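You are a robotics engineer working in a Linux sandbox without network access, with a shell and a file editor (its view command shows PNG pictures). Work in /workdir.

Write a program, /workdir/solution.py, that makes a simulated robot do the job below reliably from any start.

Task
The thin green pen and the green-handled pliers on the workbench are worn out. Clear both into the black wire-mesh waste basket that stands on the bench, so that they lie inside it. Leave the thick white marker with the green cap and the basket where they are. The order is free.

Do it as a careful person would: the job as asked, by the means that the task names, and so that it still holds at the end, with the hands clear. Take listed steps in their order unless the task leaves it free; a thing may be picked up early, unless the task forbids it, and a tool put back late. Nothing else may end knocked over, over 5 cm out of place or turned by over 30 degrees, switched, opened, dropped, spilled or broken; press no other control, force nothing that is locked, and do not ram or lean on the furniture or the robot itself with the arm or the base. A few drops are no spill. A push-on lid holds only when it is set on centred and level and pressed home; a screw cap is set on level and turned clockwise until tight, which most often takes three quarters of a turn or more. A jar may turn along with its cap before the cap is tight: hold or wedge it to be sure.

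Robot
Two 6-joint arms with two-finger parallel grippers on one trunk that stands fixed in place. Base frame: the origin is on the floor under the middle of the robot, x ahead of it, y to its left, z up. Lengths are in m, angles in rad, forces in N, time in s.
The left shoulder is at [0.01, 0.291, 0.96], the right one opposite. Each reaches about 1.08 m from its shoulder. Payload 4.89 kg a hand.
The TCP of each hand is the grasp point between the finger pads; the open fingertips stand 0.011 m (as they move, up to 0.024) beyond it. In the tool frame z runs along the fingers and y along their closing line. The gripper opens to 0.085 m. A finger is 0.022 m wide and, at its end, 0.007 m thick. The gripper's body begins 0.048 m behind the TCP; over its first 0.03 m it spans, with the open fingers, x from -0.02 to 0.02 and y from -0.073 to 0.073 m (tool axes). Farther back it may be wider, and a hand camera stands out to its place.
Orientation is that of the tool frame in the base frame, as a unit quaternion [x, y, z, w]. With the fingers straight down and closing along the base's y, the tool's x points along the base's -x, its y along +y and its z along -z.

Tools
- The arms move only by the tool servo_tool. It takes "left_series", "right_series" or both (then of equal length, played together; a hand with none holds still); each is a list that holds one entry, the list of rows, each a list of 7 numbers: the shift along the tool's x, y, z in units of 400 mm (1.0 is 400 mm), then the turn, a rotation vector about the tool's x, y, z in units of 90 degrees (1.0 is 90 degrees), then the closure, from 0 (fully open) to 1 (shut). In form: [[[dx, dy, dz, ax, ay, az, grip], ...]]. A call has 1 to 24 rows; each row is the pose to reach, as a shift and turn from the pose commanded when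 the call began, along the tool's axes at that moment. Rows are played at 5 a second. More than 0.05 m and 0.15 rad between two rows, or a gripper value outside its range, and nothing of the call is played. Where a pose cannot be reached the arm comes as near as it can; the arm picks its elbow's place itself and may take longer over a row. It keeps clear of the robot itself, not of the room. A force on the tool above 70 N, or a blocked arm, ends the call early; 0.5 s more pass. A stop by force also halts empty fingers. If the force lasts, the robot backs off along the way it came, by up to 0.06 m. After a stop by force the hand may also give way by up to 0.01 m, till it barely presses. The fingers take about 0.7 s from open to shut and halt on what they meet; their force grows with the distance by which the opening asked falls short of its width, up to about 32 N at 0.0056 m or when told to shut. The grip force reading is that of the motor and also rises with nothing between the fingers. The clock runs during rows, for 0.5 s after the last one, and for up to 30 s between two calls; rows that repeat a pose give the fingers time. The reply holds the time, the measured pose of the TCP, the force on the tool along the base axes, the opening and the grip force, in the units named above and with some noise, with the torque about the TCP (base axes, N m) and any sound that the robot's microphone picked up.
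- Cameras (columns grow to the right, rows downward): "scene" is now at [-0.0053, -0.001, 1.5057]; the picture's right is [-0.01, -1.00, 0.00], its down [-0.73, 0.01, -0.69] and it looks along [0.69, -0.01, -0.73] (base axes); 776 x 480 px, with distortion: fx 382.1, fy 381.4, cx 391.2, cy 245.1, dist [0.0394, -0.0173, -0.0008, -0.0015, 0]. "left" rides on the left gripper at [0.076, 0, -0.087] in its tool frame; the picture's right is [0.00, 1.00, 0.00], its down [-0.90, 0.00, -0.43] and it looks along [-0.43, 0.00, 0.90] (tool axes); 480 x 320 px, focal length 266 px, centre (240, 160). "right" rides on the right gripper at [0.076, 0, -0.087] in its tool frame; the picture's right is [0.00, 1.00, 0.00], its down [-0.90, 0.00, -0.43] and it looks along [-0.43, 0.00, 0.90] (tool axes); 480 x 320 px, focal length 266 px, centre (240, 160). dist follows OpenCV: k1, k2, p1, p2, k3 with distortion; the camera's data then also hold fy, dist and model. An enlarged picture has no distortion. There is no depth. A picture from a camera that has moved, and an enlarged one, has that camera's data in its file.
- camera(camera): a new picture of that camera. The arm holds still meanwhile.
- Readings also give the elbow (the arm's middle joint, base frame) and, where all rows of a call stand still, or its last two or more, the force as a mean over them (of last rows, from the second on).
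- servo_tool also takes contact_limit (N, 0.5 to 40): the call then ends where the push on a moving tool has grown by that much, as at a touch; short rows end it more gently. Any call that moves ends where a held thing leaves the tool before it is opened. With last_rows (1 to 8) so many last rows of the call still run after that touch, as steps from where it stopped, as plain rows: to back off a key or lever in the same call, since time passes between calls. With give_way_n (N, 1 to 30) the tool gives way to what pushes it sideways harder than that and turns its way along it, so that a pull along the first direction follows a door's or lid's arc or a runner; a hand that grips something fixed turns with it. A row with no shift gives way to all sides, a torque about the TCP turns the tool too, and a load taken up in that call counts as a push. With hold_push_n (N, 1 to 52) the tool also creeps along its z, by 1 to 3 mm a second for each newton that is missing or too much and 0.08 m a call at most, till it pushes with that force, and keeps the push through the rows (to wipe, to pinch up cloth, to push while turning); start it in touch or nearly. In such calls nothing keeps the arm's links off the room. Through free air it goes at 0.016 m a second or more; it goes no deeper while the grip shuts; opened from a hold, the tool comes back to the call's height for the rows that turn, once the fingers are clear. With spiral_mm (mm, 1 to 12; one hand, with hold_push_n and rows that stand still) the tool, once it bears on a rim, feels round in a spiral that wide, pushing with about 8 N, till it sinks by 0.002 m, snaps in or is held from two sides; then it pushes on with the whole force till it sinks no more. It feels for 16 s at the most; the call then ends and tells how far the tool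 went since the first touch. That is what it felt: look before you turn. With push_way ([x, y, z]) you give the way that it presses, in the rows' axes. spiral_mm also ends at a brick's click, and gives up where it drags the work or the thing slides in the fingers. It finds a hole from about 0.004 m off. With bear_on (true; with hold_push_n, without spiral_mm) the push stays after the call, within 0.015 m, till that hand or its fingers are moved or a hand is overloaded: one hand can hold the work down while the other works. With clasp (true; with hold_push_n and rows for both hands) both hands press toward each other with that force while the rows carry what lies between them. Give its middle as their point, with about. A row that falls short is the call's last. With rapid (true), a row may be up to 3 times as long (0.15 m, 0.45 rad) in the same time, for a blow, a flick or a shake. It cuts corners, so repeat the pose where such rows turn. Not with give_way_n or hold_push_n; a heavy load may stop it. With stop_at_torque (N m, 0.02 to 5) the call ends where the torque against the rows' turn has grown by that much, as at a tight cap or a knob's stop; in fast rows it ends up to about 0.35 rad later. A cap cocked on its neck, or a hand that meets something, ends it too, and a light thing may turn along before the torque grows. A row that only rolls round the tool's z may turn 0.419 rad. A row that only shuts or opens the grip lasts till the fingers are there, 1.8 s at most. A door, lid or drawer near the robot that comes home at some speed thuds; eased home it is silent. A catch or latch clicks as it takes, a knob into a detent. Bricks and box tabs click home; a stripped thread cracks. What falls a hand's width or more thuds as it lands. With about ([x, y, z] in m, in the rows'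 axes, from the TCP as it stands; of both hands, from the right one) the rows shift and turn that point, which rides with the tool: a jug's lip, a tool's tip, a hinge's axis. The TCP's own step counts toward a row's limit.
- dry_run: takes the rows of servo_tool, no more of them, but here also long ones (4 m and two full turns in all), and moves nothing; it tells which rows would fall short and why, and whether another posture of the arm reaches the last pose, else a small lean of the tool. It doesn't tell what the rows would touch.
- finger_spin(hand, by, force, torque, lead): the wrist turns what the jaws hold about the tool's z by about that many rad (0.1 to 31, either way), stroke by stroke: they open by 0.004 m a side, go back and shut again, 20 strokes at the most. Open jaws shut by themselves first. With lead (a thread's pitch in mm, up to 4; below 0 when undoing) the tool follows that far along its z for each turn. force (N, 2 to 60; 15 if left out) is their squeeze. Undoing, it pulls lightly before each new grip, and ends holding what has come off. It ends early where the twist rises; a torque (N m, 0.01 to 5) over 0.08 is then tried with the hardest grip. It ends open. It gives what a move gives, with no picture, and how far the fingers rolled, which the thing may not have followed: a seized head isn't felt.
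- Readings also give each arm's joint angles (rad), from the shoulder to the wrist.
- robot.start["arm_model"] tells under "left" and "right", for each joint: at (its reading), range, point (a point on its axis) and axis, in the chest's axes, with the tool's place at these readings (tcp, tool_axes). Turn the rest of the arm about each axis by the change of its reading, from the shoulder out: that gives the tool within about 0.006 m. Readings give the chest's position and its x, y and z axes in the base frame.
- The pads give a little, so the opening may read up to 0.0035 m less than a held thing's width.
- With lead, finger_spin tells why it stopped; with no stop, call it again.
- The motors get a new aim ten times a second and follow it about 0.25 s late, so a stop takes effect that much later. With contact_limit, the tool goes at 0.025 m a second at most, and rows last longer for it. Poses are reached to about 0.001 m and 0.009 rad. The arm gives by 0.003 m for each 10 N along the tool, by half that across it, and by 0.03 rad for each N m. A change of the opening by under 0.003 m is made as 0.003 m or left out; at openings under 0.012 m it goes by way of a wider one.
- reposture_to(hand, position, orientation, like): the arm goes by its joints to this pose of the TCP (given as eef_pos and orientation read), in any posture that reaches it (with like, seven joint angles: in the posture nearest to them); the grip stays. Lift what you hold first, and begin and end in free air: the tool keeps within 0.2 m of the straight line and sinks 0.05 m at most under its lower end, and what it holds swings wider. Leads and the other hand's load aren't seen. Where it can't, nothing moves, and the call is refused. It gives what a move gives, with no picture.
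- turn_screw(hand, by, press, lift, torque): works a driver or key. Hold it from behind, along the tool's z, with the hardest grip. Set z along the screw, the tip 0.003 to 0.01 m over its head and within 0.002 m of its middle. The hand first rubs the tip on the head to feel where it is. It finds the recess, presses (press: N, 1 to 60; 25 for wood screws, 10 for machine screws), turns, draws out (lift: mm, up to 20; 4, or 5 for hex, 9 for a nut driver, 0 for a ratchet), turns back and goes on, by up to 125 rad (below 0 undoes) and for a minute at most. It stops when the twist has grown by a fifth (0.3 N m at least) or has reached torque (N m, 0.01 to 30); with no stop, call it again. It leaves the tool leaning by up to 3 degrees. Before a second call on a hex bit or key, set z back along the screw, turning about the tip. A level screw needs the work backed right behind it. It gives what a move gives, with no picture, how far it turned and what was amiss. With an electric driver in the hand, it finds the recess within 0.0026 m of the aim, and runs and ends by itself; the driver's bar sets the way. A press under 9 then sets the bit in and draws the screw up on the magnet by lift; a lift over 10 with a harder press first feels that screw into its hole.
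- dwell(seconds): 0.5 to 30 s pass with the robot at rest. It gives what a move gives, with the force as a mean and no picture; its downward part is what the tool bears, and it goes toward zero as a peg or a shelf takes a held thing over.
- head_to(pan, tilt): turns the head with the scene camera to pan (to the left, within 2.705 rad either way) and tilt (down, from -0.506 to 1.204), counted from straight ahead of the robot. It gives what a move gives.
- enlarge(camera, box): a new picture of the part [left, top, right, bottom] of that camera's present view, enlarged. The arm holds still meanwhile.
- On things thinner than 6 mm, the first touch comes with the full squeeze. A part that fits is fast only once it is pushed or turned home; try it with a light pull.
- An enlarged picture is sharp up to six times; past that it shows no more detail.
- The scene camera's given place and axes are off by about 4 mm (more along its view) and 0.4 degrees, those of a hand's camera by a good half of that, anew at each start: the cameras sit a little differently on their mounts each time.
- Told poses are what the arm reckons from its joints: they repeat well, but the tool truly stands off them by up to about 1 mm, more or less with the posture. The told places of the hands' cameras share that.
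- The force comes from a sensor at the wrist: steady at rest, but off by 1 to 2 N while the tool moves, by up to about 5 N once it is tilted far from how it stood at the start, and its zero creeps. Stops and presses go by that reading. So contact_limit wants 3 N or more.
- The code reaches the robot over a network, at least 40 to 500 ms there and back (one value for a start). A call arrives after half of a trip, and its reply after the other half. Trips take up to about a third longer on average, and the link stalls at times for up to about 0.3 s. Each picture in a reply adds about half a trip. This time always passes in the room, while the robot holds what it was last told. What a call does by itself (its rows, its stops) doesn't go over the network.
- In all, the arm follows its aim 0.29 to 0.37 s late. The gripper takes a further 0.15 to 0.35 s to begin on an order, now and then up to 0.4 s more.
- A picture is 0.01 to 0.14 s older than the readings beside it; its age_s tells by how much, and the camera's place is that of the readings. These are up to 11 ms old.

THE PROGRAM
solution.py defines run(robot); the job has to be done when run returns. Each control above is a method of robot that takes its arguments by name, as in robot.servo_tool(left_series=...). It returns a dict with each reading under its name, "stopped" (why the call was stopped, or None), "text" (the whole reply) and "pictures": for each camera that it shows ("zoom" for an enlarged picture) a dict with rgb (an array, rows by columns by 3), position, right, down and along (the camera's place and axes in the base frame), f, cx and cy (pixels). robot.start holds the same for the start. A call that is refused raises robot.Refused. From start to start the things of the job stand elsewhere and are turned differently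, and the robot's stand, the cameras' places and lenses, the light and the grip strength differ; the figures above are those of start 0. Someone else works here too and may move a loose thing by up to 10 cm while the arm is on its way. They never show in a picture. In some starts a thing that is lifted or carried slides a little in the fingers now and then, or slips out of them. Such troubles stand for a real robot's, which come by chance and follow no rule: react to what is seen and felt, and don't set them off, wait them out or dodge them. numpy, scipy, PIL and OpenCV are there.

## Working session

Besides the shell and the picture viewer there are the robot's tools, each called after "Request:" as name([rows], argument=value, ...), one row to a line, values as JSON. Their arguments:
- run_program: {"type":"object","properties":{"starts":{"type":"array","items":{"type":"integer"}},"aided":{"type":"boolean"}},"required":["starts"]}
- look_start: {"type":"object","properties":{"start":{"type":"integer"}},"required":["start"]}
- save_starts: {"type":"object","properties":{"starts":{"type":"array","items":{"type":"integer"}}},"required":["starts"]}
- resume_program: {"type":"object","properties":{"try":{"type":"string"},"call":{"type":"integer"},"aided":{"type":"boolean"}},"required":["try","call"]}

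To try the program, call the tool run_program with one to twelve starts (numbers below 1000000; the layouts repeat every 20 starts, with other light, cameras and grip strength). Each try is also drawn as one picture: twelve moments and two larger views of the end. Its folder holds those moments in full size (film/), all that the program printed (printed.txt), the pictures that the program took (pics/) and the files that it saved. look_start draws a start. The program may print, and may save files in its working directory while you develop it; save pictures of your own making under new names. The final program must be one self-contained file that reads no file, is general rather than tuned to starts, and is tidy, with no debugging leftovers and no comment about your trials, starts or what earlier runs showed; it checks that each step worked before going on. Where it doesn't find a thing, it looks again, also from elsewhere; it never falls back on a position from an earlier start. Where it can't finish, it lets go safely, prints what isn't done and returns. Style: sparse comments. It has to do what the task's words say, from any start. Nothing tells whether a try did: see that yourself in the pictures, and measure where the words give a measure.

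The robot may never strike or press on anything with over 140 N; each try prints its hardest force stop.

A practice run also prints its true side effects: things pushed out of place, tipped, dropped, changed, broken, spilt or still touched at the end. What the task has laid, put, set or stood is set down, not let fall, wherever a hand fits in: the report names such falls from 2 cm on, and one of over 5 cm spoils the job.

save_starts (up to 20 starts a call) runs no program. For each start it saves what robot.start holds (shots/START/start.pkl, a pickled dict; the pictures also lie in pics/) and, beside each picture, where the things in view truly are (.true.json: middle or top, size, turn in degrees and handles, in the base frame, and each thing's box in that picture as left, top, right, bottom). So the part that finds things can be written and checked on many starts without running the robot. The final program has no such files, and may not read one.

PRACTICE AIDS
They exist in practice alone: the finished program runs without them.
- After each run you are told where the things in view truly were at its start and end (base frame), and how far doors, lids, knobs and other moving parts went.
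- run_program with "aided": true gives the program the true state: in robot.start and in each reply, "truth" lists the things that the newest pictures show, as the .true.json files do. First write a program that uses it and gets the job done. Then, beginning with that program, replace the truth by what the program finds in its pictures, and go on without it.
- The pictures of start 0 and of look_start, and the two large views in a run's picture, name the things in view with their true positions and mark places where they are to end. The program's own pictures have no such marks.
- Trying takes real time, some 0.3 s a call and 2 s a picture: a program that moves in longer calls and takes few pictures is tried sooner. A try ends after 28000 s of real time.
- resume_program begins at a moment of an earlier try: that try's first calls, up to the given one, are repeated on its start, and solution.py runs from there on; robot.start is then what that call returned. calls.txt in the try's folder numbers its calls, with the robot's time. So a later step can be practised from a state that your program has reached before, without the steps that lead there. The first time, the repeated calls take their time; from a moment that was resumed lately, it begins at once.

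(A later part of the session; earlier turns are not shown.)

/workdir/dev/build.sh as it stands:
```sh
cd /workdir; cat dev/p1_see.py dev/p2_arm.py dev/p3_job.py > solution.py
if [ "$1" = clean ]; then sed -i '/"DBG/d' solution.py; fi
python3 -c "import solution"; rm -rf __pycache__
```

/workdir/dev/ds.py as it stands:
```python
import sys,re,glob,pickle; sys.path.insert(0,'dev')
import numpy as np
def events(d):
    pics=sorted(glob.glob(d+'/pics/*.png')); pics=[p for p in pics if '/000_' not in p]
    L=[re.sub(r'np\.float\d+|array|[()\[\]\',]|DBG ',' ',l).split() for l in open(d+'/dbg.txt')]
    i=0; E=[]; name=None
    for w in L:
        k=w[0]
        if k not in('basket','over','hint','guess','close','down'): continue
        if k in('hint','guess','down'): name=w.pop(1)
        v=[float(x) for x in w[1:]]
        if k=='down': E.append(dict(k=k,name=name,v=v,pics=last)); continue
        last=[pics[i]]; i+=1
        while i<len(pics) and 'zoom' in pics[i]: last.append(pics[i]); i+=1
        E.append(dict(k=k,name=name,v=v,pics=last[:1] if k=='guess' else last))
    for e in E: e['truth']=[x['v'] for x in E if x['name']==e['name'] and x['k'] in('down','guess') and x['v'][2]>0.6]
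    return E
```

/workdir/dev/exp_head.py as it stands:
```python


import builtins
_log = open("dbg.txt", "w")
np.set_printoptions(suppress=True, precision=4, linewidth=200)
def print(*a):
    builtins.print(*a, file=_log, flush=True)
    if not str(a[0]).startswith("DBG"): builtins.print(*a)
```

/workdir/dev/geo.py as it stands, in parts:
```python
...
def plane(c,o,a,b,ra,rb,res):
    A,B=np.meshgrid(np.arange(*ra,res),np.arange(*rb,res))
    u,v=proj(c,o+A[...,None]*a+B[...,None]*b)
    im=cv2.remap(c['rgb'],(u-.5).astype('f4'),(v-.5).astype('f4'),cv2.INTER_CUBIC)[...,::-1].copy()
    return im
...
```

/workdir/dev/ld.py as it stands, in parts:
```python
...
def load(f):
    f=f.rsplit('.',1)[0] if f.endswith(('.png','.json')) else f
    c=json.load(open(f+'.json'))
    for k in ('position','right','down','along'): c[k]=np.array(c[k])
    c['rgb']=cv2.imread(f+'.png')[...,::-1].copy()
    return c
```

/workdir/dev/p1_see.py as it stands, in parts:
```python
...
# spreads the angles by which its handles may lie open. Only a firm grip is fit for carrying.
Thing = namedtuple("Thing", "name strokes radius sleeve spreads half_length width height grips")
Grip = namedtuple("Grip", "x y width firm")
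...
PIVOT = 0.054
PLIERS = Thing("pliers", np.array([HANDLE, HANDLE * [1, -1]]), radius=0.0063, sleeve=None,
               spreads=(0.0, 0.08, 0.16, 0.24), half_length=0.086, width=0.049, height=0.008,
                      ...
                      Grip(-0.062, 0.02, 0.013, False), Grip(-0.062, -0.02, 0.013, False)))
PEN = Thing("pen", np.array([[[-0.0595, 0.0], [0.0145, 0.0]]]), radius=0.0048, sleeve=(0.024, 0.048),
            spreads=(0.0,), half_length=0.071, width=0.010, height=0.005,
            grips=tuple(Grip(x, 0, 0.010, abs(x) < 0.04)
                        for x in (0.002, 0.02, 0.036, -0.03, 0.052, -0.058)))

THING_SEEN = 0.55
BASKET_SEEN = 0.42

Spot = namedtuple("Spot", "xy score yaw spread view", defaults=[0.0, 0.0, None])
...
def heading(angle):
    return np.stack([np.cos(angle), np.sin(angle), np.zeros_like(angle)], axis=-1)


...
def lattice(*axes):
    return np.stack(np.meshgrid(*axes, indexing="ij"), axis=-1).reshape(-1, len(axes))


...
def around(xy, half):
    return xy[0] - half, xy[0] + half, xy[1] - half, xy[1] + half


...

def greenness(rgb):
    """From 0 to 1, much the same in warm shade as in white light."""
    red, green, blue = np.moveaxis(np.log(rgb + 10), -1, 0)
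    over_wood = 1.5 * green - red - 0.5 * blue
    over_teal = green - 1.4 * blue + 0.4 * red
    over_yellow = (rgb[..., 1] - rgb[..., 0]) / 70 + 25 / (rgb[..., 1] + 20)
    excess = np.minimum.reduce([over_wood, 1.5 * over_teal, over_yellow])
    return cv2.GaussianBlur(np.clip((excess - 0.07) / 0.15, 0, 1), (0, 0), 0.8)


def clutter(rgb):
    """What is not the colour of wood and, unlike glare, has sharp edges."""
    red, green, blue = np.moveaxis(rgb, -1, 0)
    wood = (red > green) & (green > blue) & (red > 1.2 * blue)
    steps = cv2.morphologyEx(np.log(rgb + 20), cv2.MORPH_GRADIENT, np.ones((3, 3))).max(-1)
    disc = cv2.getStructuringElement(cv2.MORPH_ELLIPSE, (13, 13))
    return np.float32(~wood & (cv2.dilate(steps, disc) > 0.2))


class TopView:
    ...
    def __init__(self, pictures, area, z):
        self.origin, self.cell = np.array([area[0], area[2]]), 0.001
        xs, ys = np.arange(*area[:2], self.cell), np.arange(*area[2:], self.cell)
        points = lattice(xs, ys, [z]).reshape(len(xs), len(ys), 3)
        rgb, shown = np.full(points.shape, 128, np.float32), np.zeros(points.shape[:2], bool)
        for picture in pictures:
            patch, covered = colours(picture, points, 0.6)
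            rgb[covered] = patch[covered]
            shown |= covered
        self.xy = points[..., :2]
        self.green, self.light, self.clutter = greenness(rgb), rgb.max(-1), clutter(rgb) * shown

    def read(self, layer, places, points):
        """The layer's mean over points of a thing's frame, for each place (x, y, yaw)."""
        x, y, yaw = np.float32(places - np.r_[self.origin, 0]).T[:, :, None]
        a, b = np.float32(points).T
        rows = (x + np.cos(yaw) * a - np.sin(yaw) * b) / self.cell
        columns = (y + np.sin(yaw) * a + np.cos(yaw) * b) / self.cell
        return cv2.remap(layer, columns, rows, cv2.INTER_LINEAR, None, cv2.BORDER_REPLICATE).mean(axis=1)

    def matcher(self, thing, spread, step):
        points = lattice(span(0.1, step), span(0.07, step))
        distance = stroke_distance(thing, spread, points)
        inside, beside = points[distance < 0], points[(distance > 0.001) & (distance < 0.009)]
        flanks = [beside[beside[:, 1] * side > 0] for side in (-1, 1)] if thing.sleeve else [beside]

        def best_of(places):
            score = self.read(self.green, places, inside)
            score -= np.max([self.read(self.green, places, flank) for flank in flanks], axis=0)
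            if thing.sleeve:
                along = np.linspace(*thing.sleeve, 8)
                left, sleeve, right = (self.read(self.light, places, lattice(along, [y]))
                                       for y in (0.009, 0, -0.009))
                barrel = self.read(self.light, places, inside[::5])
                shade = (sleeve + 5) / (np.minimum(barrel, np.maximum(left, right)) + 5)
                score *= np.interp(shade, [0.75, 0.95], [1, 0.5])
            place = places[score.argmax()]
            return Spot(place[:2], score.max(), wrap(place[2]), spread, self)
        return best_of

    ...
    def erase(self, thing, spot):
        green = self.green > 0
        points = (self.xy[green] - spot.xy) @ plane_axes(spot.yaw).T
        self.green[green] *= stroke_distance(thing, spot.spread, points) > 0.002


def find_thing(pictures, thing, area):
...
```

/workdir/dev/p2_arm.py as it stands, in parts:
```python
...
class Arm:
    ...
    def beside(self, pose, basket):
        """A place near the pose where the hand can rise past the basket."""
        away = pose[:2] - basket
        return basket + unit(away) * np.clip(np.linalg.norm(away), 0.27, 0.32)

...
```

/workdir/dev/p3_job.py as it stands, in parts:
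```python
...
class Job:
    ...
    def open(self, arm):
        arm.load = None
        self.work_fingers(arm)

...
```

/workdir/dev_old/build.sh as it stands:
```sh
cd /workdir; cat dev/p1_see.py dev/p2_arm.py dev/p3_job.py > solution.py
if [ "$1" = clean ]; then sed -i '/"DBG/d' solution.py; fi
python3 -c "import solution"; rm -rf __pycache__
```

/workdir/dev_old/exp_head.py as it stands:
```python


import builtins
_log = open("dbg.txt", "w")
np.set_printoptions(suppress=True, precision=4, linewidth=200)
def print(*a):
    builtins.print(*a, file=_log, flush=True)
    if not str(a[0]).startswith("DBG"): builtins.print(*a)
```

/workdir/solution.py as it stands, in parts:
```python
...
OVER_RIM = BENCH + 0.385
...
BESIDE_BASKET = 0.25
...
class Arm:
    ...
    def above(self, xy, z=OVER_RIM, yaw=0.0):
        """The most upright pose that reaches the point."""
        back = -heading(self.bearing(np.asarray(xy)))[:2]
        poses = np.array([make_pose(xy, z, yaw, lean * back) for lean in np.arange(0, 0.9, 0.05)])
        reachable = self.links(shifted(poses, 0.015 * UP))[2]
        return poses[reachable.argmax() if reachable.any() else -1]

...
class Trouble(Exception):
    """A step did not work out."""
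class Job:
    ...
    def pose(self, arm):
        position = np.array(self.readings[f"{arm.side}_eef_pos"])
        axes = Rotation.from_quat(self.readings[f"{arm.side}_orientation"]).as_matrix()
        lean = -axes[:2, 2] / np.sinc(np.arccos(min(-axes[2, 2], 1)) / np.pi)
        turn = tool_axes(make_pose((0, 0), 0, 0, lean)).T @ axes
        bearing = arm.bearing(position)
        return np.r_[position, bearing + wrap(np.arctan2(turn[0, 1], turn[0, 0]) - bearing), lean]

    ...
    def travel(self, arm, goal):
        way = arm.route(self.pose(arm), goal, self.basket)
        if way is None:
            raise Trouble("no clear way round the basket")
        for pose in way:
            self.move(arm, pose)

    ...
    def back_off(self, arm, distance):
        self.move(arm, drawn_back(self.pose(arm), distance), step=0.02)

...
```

View /workdir/dev/a.png

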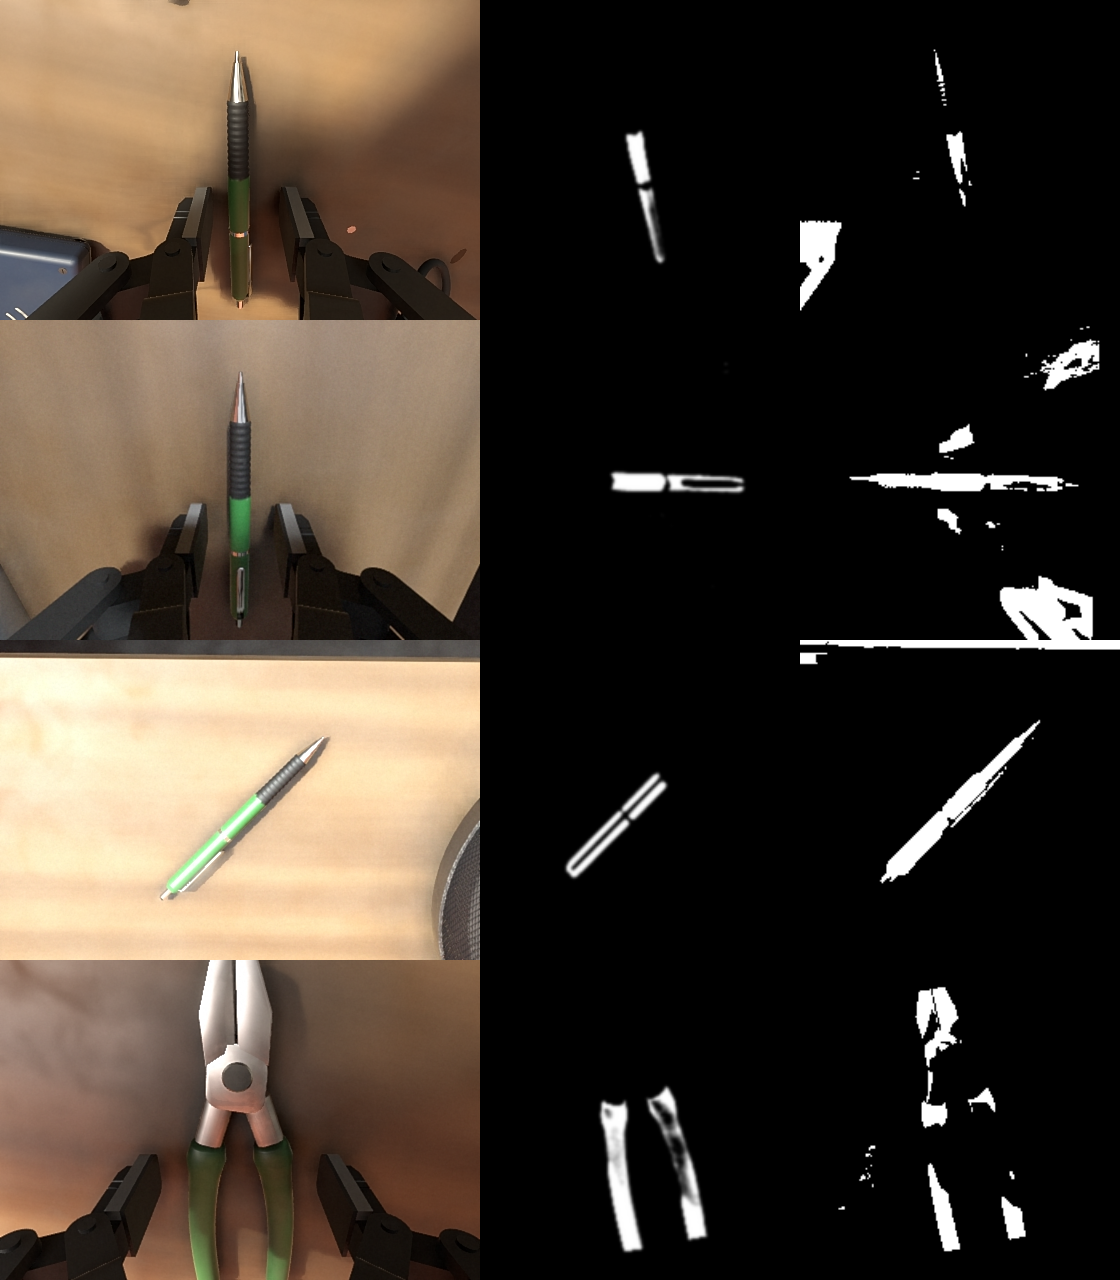

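```bash
cd /workdir && python3 - <<'E'
s=open('dev/p1_see.py').read()
s=s.replace("over_wood = 1.5 * green - red - 0.5 * blue","over_wood = 1.65 * green - red - 0.65 * blue").replace("+ 25 / (rgb[..., 1] + 20)","+ 30 / (rgb[..., 1] + 20)")
s=s.replace('''    return cv2.GaussianBlur(np.clip((excess - 0.07) / 0.15, 0, 1), (0, 0), 0.8)
''','''    layer = cv2.GaussianBlur(np.clip((excess - 0.08) / 0.15, 0, 1), (0, 0), 0.7)
    return cv2.morphologyEx(layer, cv2.MORPH_CLOSE, disc(7))
''')
s=s.replace('''    disc = cv2.getStructuringElement(cv2.MORPH_ELLIPSE, (13, 13))
''','').replace("cv2.dilate(steps, disc)","cv2.dilate(steps, disc(13))")
s=s.replace('''def greenness(''','''def disc(size):
    return cv2.getStructuringElement(cv2.MORPH_ELLIPSE, (size, size))


def greenness(''')
open('dev/p1_see.py','w').write(s)
E
time python3 dev/ev.py runs/010_*
```

```text
('close', 'pen') 44 median 0.91
   low  0.67 010_13/021_right.png 0.68 010_10/117_right.png 0.72 010_14/081_right.png 0.74 010_10/021_right.png
   miss 010_8/018_right.png(0.83) 010_9/021_right.png(0.48)
   false 0.88 010_8/018_right.png[ 0.64 -0.17] 0.59 010_5/019_right.png[ 0.6  -0.49] 0.50 010_9/021_right.png[ 0.66 -0.21]
('close', 'pliers') 53 median 0.89
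   low  0.80 010_8/088_left.png 0.81 010_8/066_left.png 0.83 010_9/085_left.png 0.86 010_10/156_left.png
   miss
   false 0.26 010_7/083_left.png[0.78 0.42] 0.23 010_13/080_left.png[0.99 0.37] 0.22 010_8/060_left.png[0.82 0.4 ]
('down', 'pen') 23 median 0.91
   low  0.55 010_15/019_left.png 0.86 010_8/014_right.png 0.87 010_9/014_right.png 0.88 010_6/052_right.png
   miss 010_15/015_left.png(0.46) 010_15/023_left.png(0.43) 010_15/027_left.png(0.43) 010_15/031_left.png(0.44)
   false 0.50 010_5/014_right.png[ 0.6  -0.49] 0.46 010_15/015_left.png[1.15 0.77] 0.42 010_23/014_right.png[ 0.79 -0.49]
('down', 'pliers') 15 median 0.90
   low  0.87 010_7/076_left.png 0.88 010_14/112_left.png 0.88 010_13/076_left.png 0.89 010_23/059_left.png
   miss
   false 0.28 010_8/056_left.png[0.89 0.35] 0.22 010_13/076_left.png[0.73 0.67] 0.20 010_12/058_left.png[0.92 0.2 ]
('guess', 'pen') 34 median 0.86
   low  0.58 010_15/019_left.png 0.73 010_9/033_right.png 0.73 010_9/063_right.png 0.75 010_6/052_right.png
   miss 010_15/015_left.png(0.56) 010_15/023_left.png(0.39) 010_15/027_left.png(0.54) 010_15/031_left.png(0.41)
   false 0.51 010_8/044_right.png[ 0.7  -0.43] 0.51 010_9/063_right.png[ 0.69 -0.42] 0.51 010_15/019_left.png[ 0.74 -0.38]
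('guess', 'pliers') 26 median 0.80
   low  0.59 010_7/105_left.png 0.63 010_14/167_left.png 0.64 010_13/105_left.png 0.65 010_15/127_left.png
   miss
   false 0.46 010_6/094_left.png[ 0.69 -0.04] 0.45 010_12/088_left.png[0.72 0.04] 0.43 010_23/088_left.png[ 0.68 -0.05]
('hint', 'pen') 18 median 0.80
   low  0.64 010_6/044_scene.png 0.69 010_14/006_scene.png 0.69 010_14/025_scene.png 0.70 010_15/006_scene.png
   miss
   false 0.65 010_12/006_scene.png[0.72 0.37] 0.45 010_7/006_scene.png[1.13 0.53] 0.44 010_5/006_scene.png[0.62 0.38]
('hint', 'pliers') 15 median 0.82
   low  0.47 010_14/104_scene.png 0.59 010_5/079_scene.png 0.61 010_12/050_scene.png 0.73 010_13/068_scene.png
   miss 010_11/048_scene.png(0.59) 010_11/079_scene.png(0.61)
   false 0.57 010_11/079_scene.png[0.69 0.41] 0.56 010_11/048_scene.png[0.74 0.49] 0.41 010_14/104_scene.png[0.84 0.36]
real	3m36.513s
user	6m56.003s
sys	0m5.588s
```

```bash
cd /workdir && cat > /tmp/e.py <<'E'
import sys; sys.path.insert(0,'dev')
from p1_see import *; from ld import load
from geo import plane
ims=[]
for f,c in (('5/pics/019_right',(.6,-.49)),('5/pics/014_right',(.6,-.49)),('8/pics/044_right',(.7,-.43)),('9/pics/063_right',(.69,-.42)),('15/pics/019_left',(.74,-.38)),('23/pics/014_right',(.79,-.49)),('12/pics/008_zoom',(.72,.37)),('14/pics/106_zoom',(.79,.42)),('10/pics/117_right',(.86,-.33)),('6/pics/052_right',(.67,-.05)),('9/pics/033_right',(.66,-.22)),('9/pics/063_right',(.66,-.03))):
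    p=load('runs/010_start'+f); r=find_thing([p],PEN,around(c,.1))
    im=plane(p,np.r_[r.xy,.785],heading(r.yaw),heading(r.yaw+np.pi/2),(-.1,.1),(-.04,.04),.0005)[:160,:400]
    cv2.rectangle(im,(72,70),(238,90),(255,0,255)); cv2.line(im,(248,80),(296,80),(255,0,255))
    cv2.putText(im,f"{f} {r.score:.2f}",(2,10),0,.4,(0,255,255)); ims.append(im); print(f,round(r.score,2),end='; ')
cv2.imwrite('dev/a.png',np.vstack([np.hstack(ims[i:i+3]) for i in range(0,len(ims),3)]))
E
python3 /tmp/e.py
```

```text
5/pics/019_right 0.28; 5/pics/014_right 0.34; 8/pics/044_right 0.51; 9/pics/063_right 0.51; 15/pics/019_left 0.51; 23/pics/014_right 0.31; 12/pics/008_zoom 0.65; 14/pics/106_zoom 0.37; 10/pics/117_right 0.68; 6/pics/052_right 0.75; 9/pics/033_right 0.73; 9/pics/063_right 0.73; 
```

View /workdir/dev/a.png

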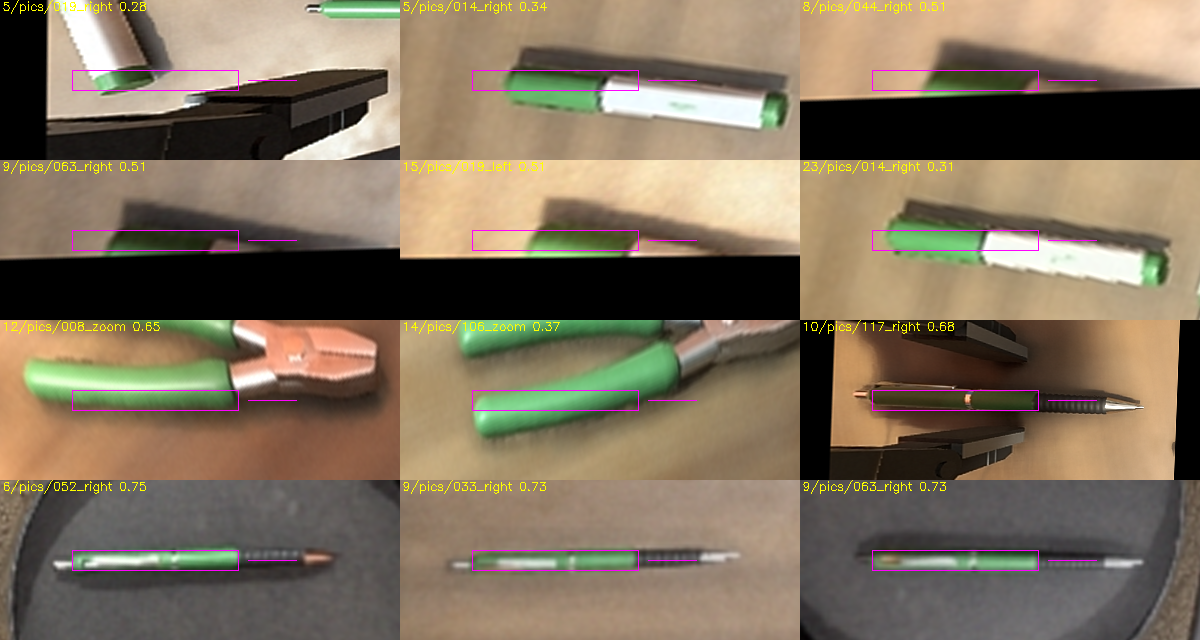

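```bash
cd /workdir && python3 - <<'E'
s=open('dev/p1_see.py').read()
s=s.replace("def read(self, layer, places, points):","def read(self, layer, places, points, beyond=0):")
s=s.replace("cv2.INTER_LINEAR, None, cv2.BORDER_REPLICATE)","cv2.INTER_LINEAR, borderValue=beyond)")
a=s.index("        flanks = "); b=s.index("            place = places[score.argmax()]")
s=s[:a]+'''
        def best_of(places):
            if thing is PEN:
                score = self.pen_score(places, inside, beside)
            else:
                score = self.read(self.green, places, inside) - self.read(self.green, places, beside)
'''+s[b:]
s=s.replace('''    def matcher(''','''    def pen_score(self, places, barrel, beside):
        """Unlike the marker, the pen is thin, green all along its barrel and has a dark sleeve."""
        thirds = [self.read(self.green, places, part) for part in np.array_split(barrel, 3)]
        flanks = [self.read(self.green, places, beside[beside[:, 1] * side > 0]) for side in (-1, 1)]
        shape = 0.6 * np.mean(thirds, axis=0) + 0.4 * np.min(thirds, axis=0) - np.maximum(*flanks)
        left, sleeve, right = (self.read(self.light, places, lattice(PEN_SLEEVE, [y]), UNSEEN)
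                               for y in (0.009, 0, -0.009))
        lighter = np.minimum(self.read(self.light, places, barrel[::5]), np.maximum(left, right))
        return shape * np.interp((sleeve + 5) / (lighter + 5), [0.75, 0.95], [1, 0.5])

    def matcher(''')
s=s.replace("radius sleeve spreads","radius spreads").replace(" sleeve=None,","").replace(" sleeve=(0.024, 0.048),","")
s=s.replace("\nTHING_SEEN = 0.55\n","PEN_SLEEVE = np.linspace(0.024, 0.048, 8)\n\nUNSEEN = 128\nTHING_SEEN = 0.53\n").replace("np.full(points.shape, 128,","np.full(points.shape, UNSEEN,")
s=s.replace("points) > 0.002","points) > 0.005")
open('dev/p1_see.py','w').write(s)
E
python3 /tmp/e.py; time python3 dev/ev.py runs/010_*
```

```text
5/pics/019_right 0.15; 5/pics/014_right 0.06; 8/pics/044_right 0.41; 9/pics/063_right 0.42; 15/pics/019_left 0.42; 23/pics/014_right 0.23; 12/pics/008_zoom 0.36; 14/pics/106_zoom 0.36; 10/pics/117_right 0.62; 6/pics/052_right 0.71; 9/pics/033_right 0.65; 9/pics/063_right 0.7; ('close', 'pen') 44 median 0.90
   low  0.58 010_13/021_right.png 0.63 010_10/117_right.png 0.69 010_14/081_right.png 0.72 010_10/021_right.png
   miss 010_9/021_right.png(0.48)
   false 0.41 010_9/021_right.png[ 0.66 -0.2 ] 0.27 010_7/021_right.png[ 0.79 -0.43] 0.27 010_7/037_right.png[ 0.83 -0.44]
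('close', 'pliers') 53 median 0.89
   low  0.80 010_8/088_left.png 0.81 010_8/066_left.png 0.83 010_9/085_left.png 0.86 010_10/156_left.png
   miss
   false 0.24 010_7/083_left.png[0.78 0.42] 0.18 010_7/086_left.png[0.76 0.42] 0.15 010_14/146_left.png[0.93 0.38]
('down', 'pen') 23 median 0.90
   low  0.45 010_15/019_left.png 0.84 010_8/014_right.png 0.85 010_9/014_right.png 0.87 010_6/052_right.png
   miss 010_15/015_left.png(0.46) 010_15/023_left.png(0.43) 010_15/027_left.png(0.43) 010_15/031_left.png(0.44)
   false 0.38 010_15/015_left.png[1.15 0.77] 0.27 010_15/027_left.png[1.15 0.77] 0.27 010_15/031_left.png[ 0.96 -0.13]
('down', 'pliers') 15 median 0.90
   low  0.87 010_7/076_left.png 0.88 010_14/112_left.png 0.88 010_13/076_left.png 0.89 010_23/059_left.png
   miss
   false 0.12 010_11/087_left.png[0.88 0.32] 0.12 010_11/057_left.png[0.88 0.33] 0.12 010_14/112_left.png[0.93 0.37]
('guess', 'pen') 34 median 0.85
   low  0.45 010_15/019_left.png 0.65 010_9/033_right.png 0.70 010_9/063_right.png 0.71 010_6/052_right.png
   miss 010_15/015_left.png(0.56) 010_15/023_left.png(0.39) 010_15/027_left.png(0.54) 010_15/031_left.png(0.41)
   false 0.46 010_12/045_right.png[0.73 0.4 ] 0.42 010_15/019_left.png[ 0.73 -0.38] 0.42 010_9/063_right.png[ 0.69 -0.42]
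('guess', 'pliers') 26 median 0.80
   low  0.59 010_7/105_left.png 0.63 010_14/167_left.png 0.64 010_13/105_left.png 0.65 010_15/127_left.png
   miss
   false 0.45 010_5/087_left.png[1.13 0.64] 0.43 010_6/094_left.png[ 0.69 -0.04] 0.43 010_12/088_left.png[0.65 0.04]
('hint', 'pen') 18 median 0.79
   low  0.59 010_6/044_scene.png 0.68 010_14/006_scene.png 0.69 010_14/025_scene.png 0.69 010_15/006_scene.png
   miss
   false 0.59 010_9/025_scene.png[1.14 0.69] 0.54 010_9/006_scene.png[1.14 0.69] 0.41 010_10/006_scene.png[1.14 0.77]
('hint', 'pliers') 15 median 0.82
   low  0.47 010_14/104_scene.png 0.59 010_5/079_scene.png 0.61 010_12/050_scene.png 0.73 010_13/068_scene.png
   miss 010_11/048_scene.png(0.59) 010_11/079_scene.png(0.61)
   false 0.57 010_11/079_scene.png[0.69 0.41] 0.56 010_11/048_scene.png[0.74 0.49] 0.40 010_15/093_scene.png[0.65 0.04]
real	3m48.508s
user	7m18.288s
sys	0m5.826s
```

```bash
cd /workdir && cat > dev/exp2.py <<'E'

_carry = Job.carry
_left = {"left": 2, "right": 2}
def _test_carry(self, arm, grasp):
    if not _left[arm.side]: return _carry(self, arm, grasp)
    _left[arm.side] -= 1
    rng = np.random.default_rng(int(self.readings["time_s"] * 1000))
    self.back_off(arm, 0.055)
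    for z in (self.pose(arm)[2], OVER_RIM):
        self.travel(arm, arm.above(self.basket + [0, BESIDE_BASKET * arm.sign], z))
    r = rng.uniform(0.135, 0.16)
    self.travel(arm, arm.above(self.basket + [0, r * arm.sign]))
    self.open(arm)
    raise Trouble(f"TEST released at r {r:.3f}")
Job.carry = _test_carry
E
sh dev/build.sh; cat dev/exp_head.py dev/exp2.py >> solution.py
```

```text
(no output)
```

Request:
run_program(starts=[0,12,13,23], aided=true)

```text
start 0: the program ran to its end; ended at 882 s after 510 calls; force stops 0; side effects: breadboard was pushed out of place; open bag was pushed out of place; picture: runs/011_start0/film.png
truly, at the start (base frame, m): pen middle [0.598, -0.374, 0.785], turned -93.0 degrees; waste paper basket middle [0.683, -0.034, 0.925], turned -172.0 degrees; pliers middle [0.714, 0.348, 0.788], turned -177.0 degrees
truly, at the end (base frame, m): pen middle [0.655, -0.286, 0.786], turned -21.0 degrees; waste paper basket middle [0.682, -0.054, 0.925], turned -175.0 degrees; pliers middle [0.684, -0.025, 0.792], turned 1.0 degrees
truly, parts that move: sprung holder jaw slides from 0 (shut) to 10 (open) mm: -0.2 at the start, -0.2 to -0.2 on the way, -0.2 at the end; kitchen scale tare button slides from 0 (shut) to 2 (open) mm: -0 at the start, -0 to -0 on the way, -0 at the end; top drawer unit drawer slides from 0 (shut) to 328 (open) mm: 0 at the start, 0 to 0 on the way, 0 at the end; brass wool slides from 0 (shut) to 8 (open) mm: -0 at the start, -0 to -0 on the way, -0 at the end; small carton flap turns from 0 (shut) to 88 (open) degrees: 0 at the start, 0 to 0 on the way, 0 at the end; test button slides from 0 (shut) to 2 (open) mm: -0 at the start, -0 to -0 on the way, -0 at the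 end; flash button slides from 0 (shut) to 2 (open) mm: -0 at the start, -0 to -0 on the way, -0 at the end; tester lid turns from 0 (shut) to 95 (open) degrees: -0 at the start, -0 to -0 on the way, -0 at the end
Setback: the place of the pen has changed
Setback: TEST released at r 0.143
Setback: the right hand has no proper hold
Setback: the right hand has no proper hold
Setback: the right hand has no proper hold
Setback: the right hand has no proper hold
Setback: the place of the pen has changed
Setback: the place of the pen has changed
Setback: the place of the pen has changed
Setback: TEST released at r 0.159
Setback: TEST released at r 0.157
Setback: the place of the pen has changed
Setback: the place of the pen has changed
Setback: the place of the pen has changed
Setback: the place of the pen has changed
Setback: the place of the pen has changed
Setback: the place of the pen has changed
Setback: the place of the pen has changed
Setback: the place of the pen has changed
Setback: the place of the pen has changed
Setback: the place of the pen has changed
pen: NOT DONE
pliers: in the basket

start 12: the program ran to its end; ended at 730 s after 347 calls; force stops 0; side effects: none; picture: runs/011_start12/film.png
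truly, at the start (base frame, m): pen middle [0.667, -0.199, 0.785], turned 51.0 degrees; waste paper basket middle [0.72, 0.05, 0.925], turned -90.0 degrees; pliers middle [0.722, 0.383, 0.788], turned 144.0 degrees
truly, at the end (base frame, m): pen middle [0.704, 0.034, 0.789], turned -20.0 degrees; waste paper basket middle [0.72, 0.049, 0.925], turned -90.0 degrees; pliers middle [0.709, 0.067, 0.794], turned -4.0 degrees
truly, parts that move: sprung holder jaw slides from 0 (shut) to 10 (open) mm: -0.2 at the start, -0.2 to -0.2 on the way, -0.2 at the end; small carton flap turns from 0 (shut) to 88 (open) degrees: 0 at the start, 0 to 0 on the way, 0 at the end; top drawer unit drawer slides from 0 (shut) to 328 (open) mm: 0 at the start, 0 to 0 on the way, 0 at the end; brass wool slides from 0 (shut) to 8 (open) mm: -0 at the start, -0 to -0 on the way, -0 at the end; test button slides from 0 (shut) to 2 (open) mm: -0 at the start, -0 to -0 on the way, -0 at the end; flash button slides from 0 (shut) to 2 (open) mm: -0 at the start, -0 to -0 on the way, -0 at the end; tester lid turns from 0 (shut) to 95 (open) degrees: -0 at the start, -0 to -0 on the way, -0 at the end; tester pressure plate slides from 0 (shut) to 12 (open) mm: -0 at the start, -0 to -0 on the way, -0 at the end
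Setback: stopped in row 7 (right hand): the held thing left the tool; the commanded pose is now the measured one
Setback: TEST released at r 0.137
Setback: the right hand has no proper hold
Setback: the right hand has no proper hold
Setback: the right hand has no proper hold
Setback: TEST released at r 0.140
Setback: stopped in row 6 (left hand): the held thing left the tool; the commanded pose is now the measured one
Setback: stopped in row 11 (left hand): the held thing left the tool; the commanded pose is now the measured one
Setback: stopped in row 6 (left hand): the held thing left the tool; the commanded pose is now the measured one
Setback: stopped in row 8 (left hand): the held thing left the tool; the commanded pose is now the measured one
pen: in the basket
pliers: in the basket

start 13: the program ran to its end; ended at 1050 s after 519 calls; force stops 1, the hardest at 70 N; side effects: none; picture: runs/011_start13/film.png
truly, at the start (base frame, m): pen middle [0.82, -0.228, 0.785], turned 136.0 degrees; waste paper basket middle [0.77, 0.0, 0.925], turned -90.0 degrees; pliers middle [0.789, 0.46, 0.788], turned 2.0 degrees
truly, at the end (base frame, m): pen middle [1.057, -0.262, 0.794], turned 40.0 degrees; waste paper basket middle [0.771, -0.001, 0.925], turned -90.0 degrees; pliers middle [0.819, 0.124, 0.797], turned 7.0 degrees
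truly, parts that move: sprung holder jaw slides from 0 (shut) to 10 (open) mm: -0.2 at the start, -0.2 to -0.1 on the way, -0.2 at the end; small carton flap turns from 0 (shut) to 88 (open) degrees: 0 at the start, 0 to 0 on the way, 0 at the end; brass wool slides from 0 (shut) to 8 (open) mm: -0 at the start, -0 to -0 on the way, -0 at the end; temperature dial turns from 0 (shut) to 270 (open) degrees: 0 at the start, 0 to 0 on the way, 0 at the end; soldering station switch turns from 0 (shut) to 50 (open) degrees: -0 at the start, -0 to -0 on the way, -0 at the end; tester lid turns from 0 (shut) to 95 (open) degrees: -0 at the start, -0 to -0 on the way, -0 at the end; test button slides from 0 (shut) to 2 (open) mm: -0 at the start, -0 to -0 on the way, -0 at the end; tester pressure plate slides from 0 (shut) to 12 (open) mm: -0 at the start, -0 to -0 on the way, -0 at the end
Setback: TEST released at r 0.146
Setback: the right hand has no proper hold
Setback: the right hand has no proper hold
Setback: the right hand has no proper hold
Setback: the right hand has no proper hold
Setback: TEST released at r 0.142
Setback: stopped in row 4 (right hand): the force on the tool passed its limit at 70 N (the readings are from after the stop); the commanded pose is now the measured one
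Setback: the right hand fell short of its aim
Setback: the place of the pen has changed
Setback: TEST released at r 0.157
Cannot see the pliers.
Setback: lost sight of the pen
Setback: lost sight of the pen
Setback: the place of the pen has changed
Setback: lost sight of the pen
Setback: lost sight of the pen
Setback: the place of the pen has changed
Setback: lost sight of the pen
Setback: the place of the pen has changed
Setback: lost sight of the pen
Setback: lost sight of the pen
Cannot see the pliers.
pen: NOT DONE
pliers: NOT DONE

start 23: the program ran to its end; ended at 487 s after 240 calls; force stops 0; side effects: none; picture: runs/011_start23/film.png
truly, at the start (base frame, m): pen middle [0.618, -0.416, 0.785], turned 90.0 degrees; waste paper basket middle [0.72, -0.05, 0.925], turned -90.0 degrees; pliers middle [0.643, 0.447, 0.788], turned 69.0 degrees
truly, at the end (base frame, m): pen middle [0.75, -0.049, 0.79], turned -143.0 degrees; waste paper basket middle [0.72, -0.051, 0.925], turned -90.0 degrees; pliers middle [0.715, -0.038, 0.797], turned -2.0 degrees
truly, parts that move: kitchen scale tare button slides from 0 (shut) to 2 (open) mm: -0 at the start, -0 to -0 on the way, -0 at the end; sprung holder jaw slides from 0 (shut) to 10 (open) mm: -0.2 at the start, -0.2 to -0.2 on the way, -0.2 at the end; top drawer unit drawer slides from 0 (shut) to 328 (open) mm: 0 at the start, 0 to 0 on the way, 0 at the end; small carton flap turns from 0 (shut) to 88 (open) degrees: 0 at the start, 0 to 0 on the way, 0 at the end; brass wool slides from 0 (shut) to 8 (open) mm: -0 at the start, -0 to -0 on the way, -0 at the end; tester lid turns from 0 (shut) to 95 (open) degrees: -0 at the start, -0 to -0 on the way, -0 at the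 end; test button slides from 0 (shut) to 2 (open) mm: -0 at the start, -0 to -0 on the way, -0 at the end; voltage dial turns from 0 (shut) to 270 (open) degrees: 0 at the start, 0 to 0 on the way, 0 at the end
Setback: lost sight of the pen
Setback: stopped in row 6 (right hand): the held thing left the tool; the commanded pose is now the measured one
Setback: stopped in row 12 (right hand): the held thing left the tool; the commanded pose is now the measured one
Setback: stopped in row 14 (right hand): the held thing left the tool; the commanded pose is now the measured one
Setback: TEST released at r 0.149
Setback: stopped in row 11 (left hand): the held thing left the tool; the commanded pose is now the measured one
Setback: stopped in row 6 (left hand): the held thing left the tool; the commanded pose is now the measured one
Setback: stopped in row 5 (left hand): the held thing left the tool; the commanded pose is now the measured one
pen: in the basket
pliers: in the basket
```

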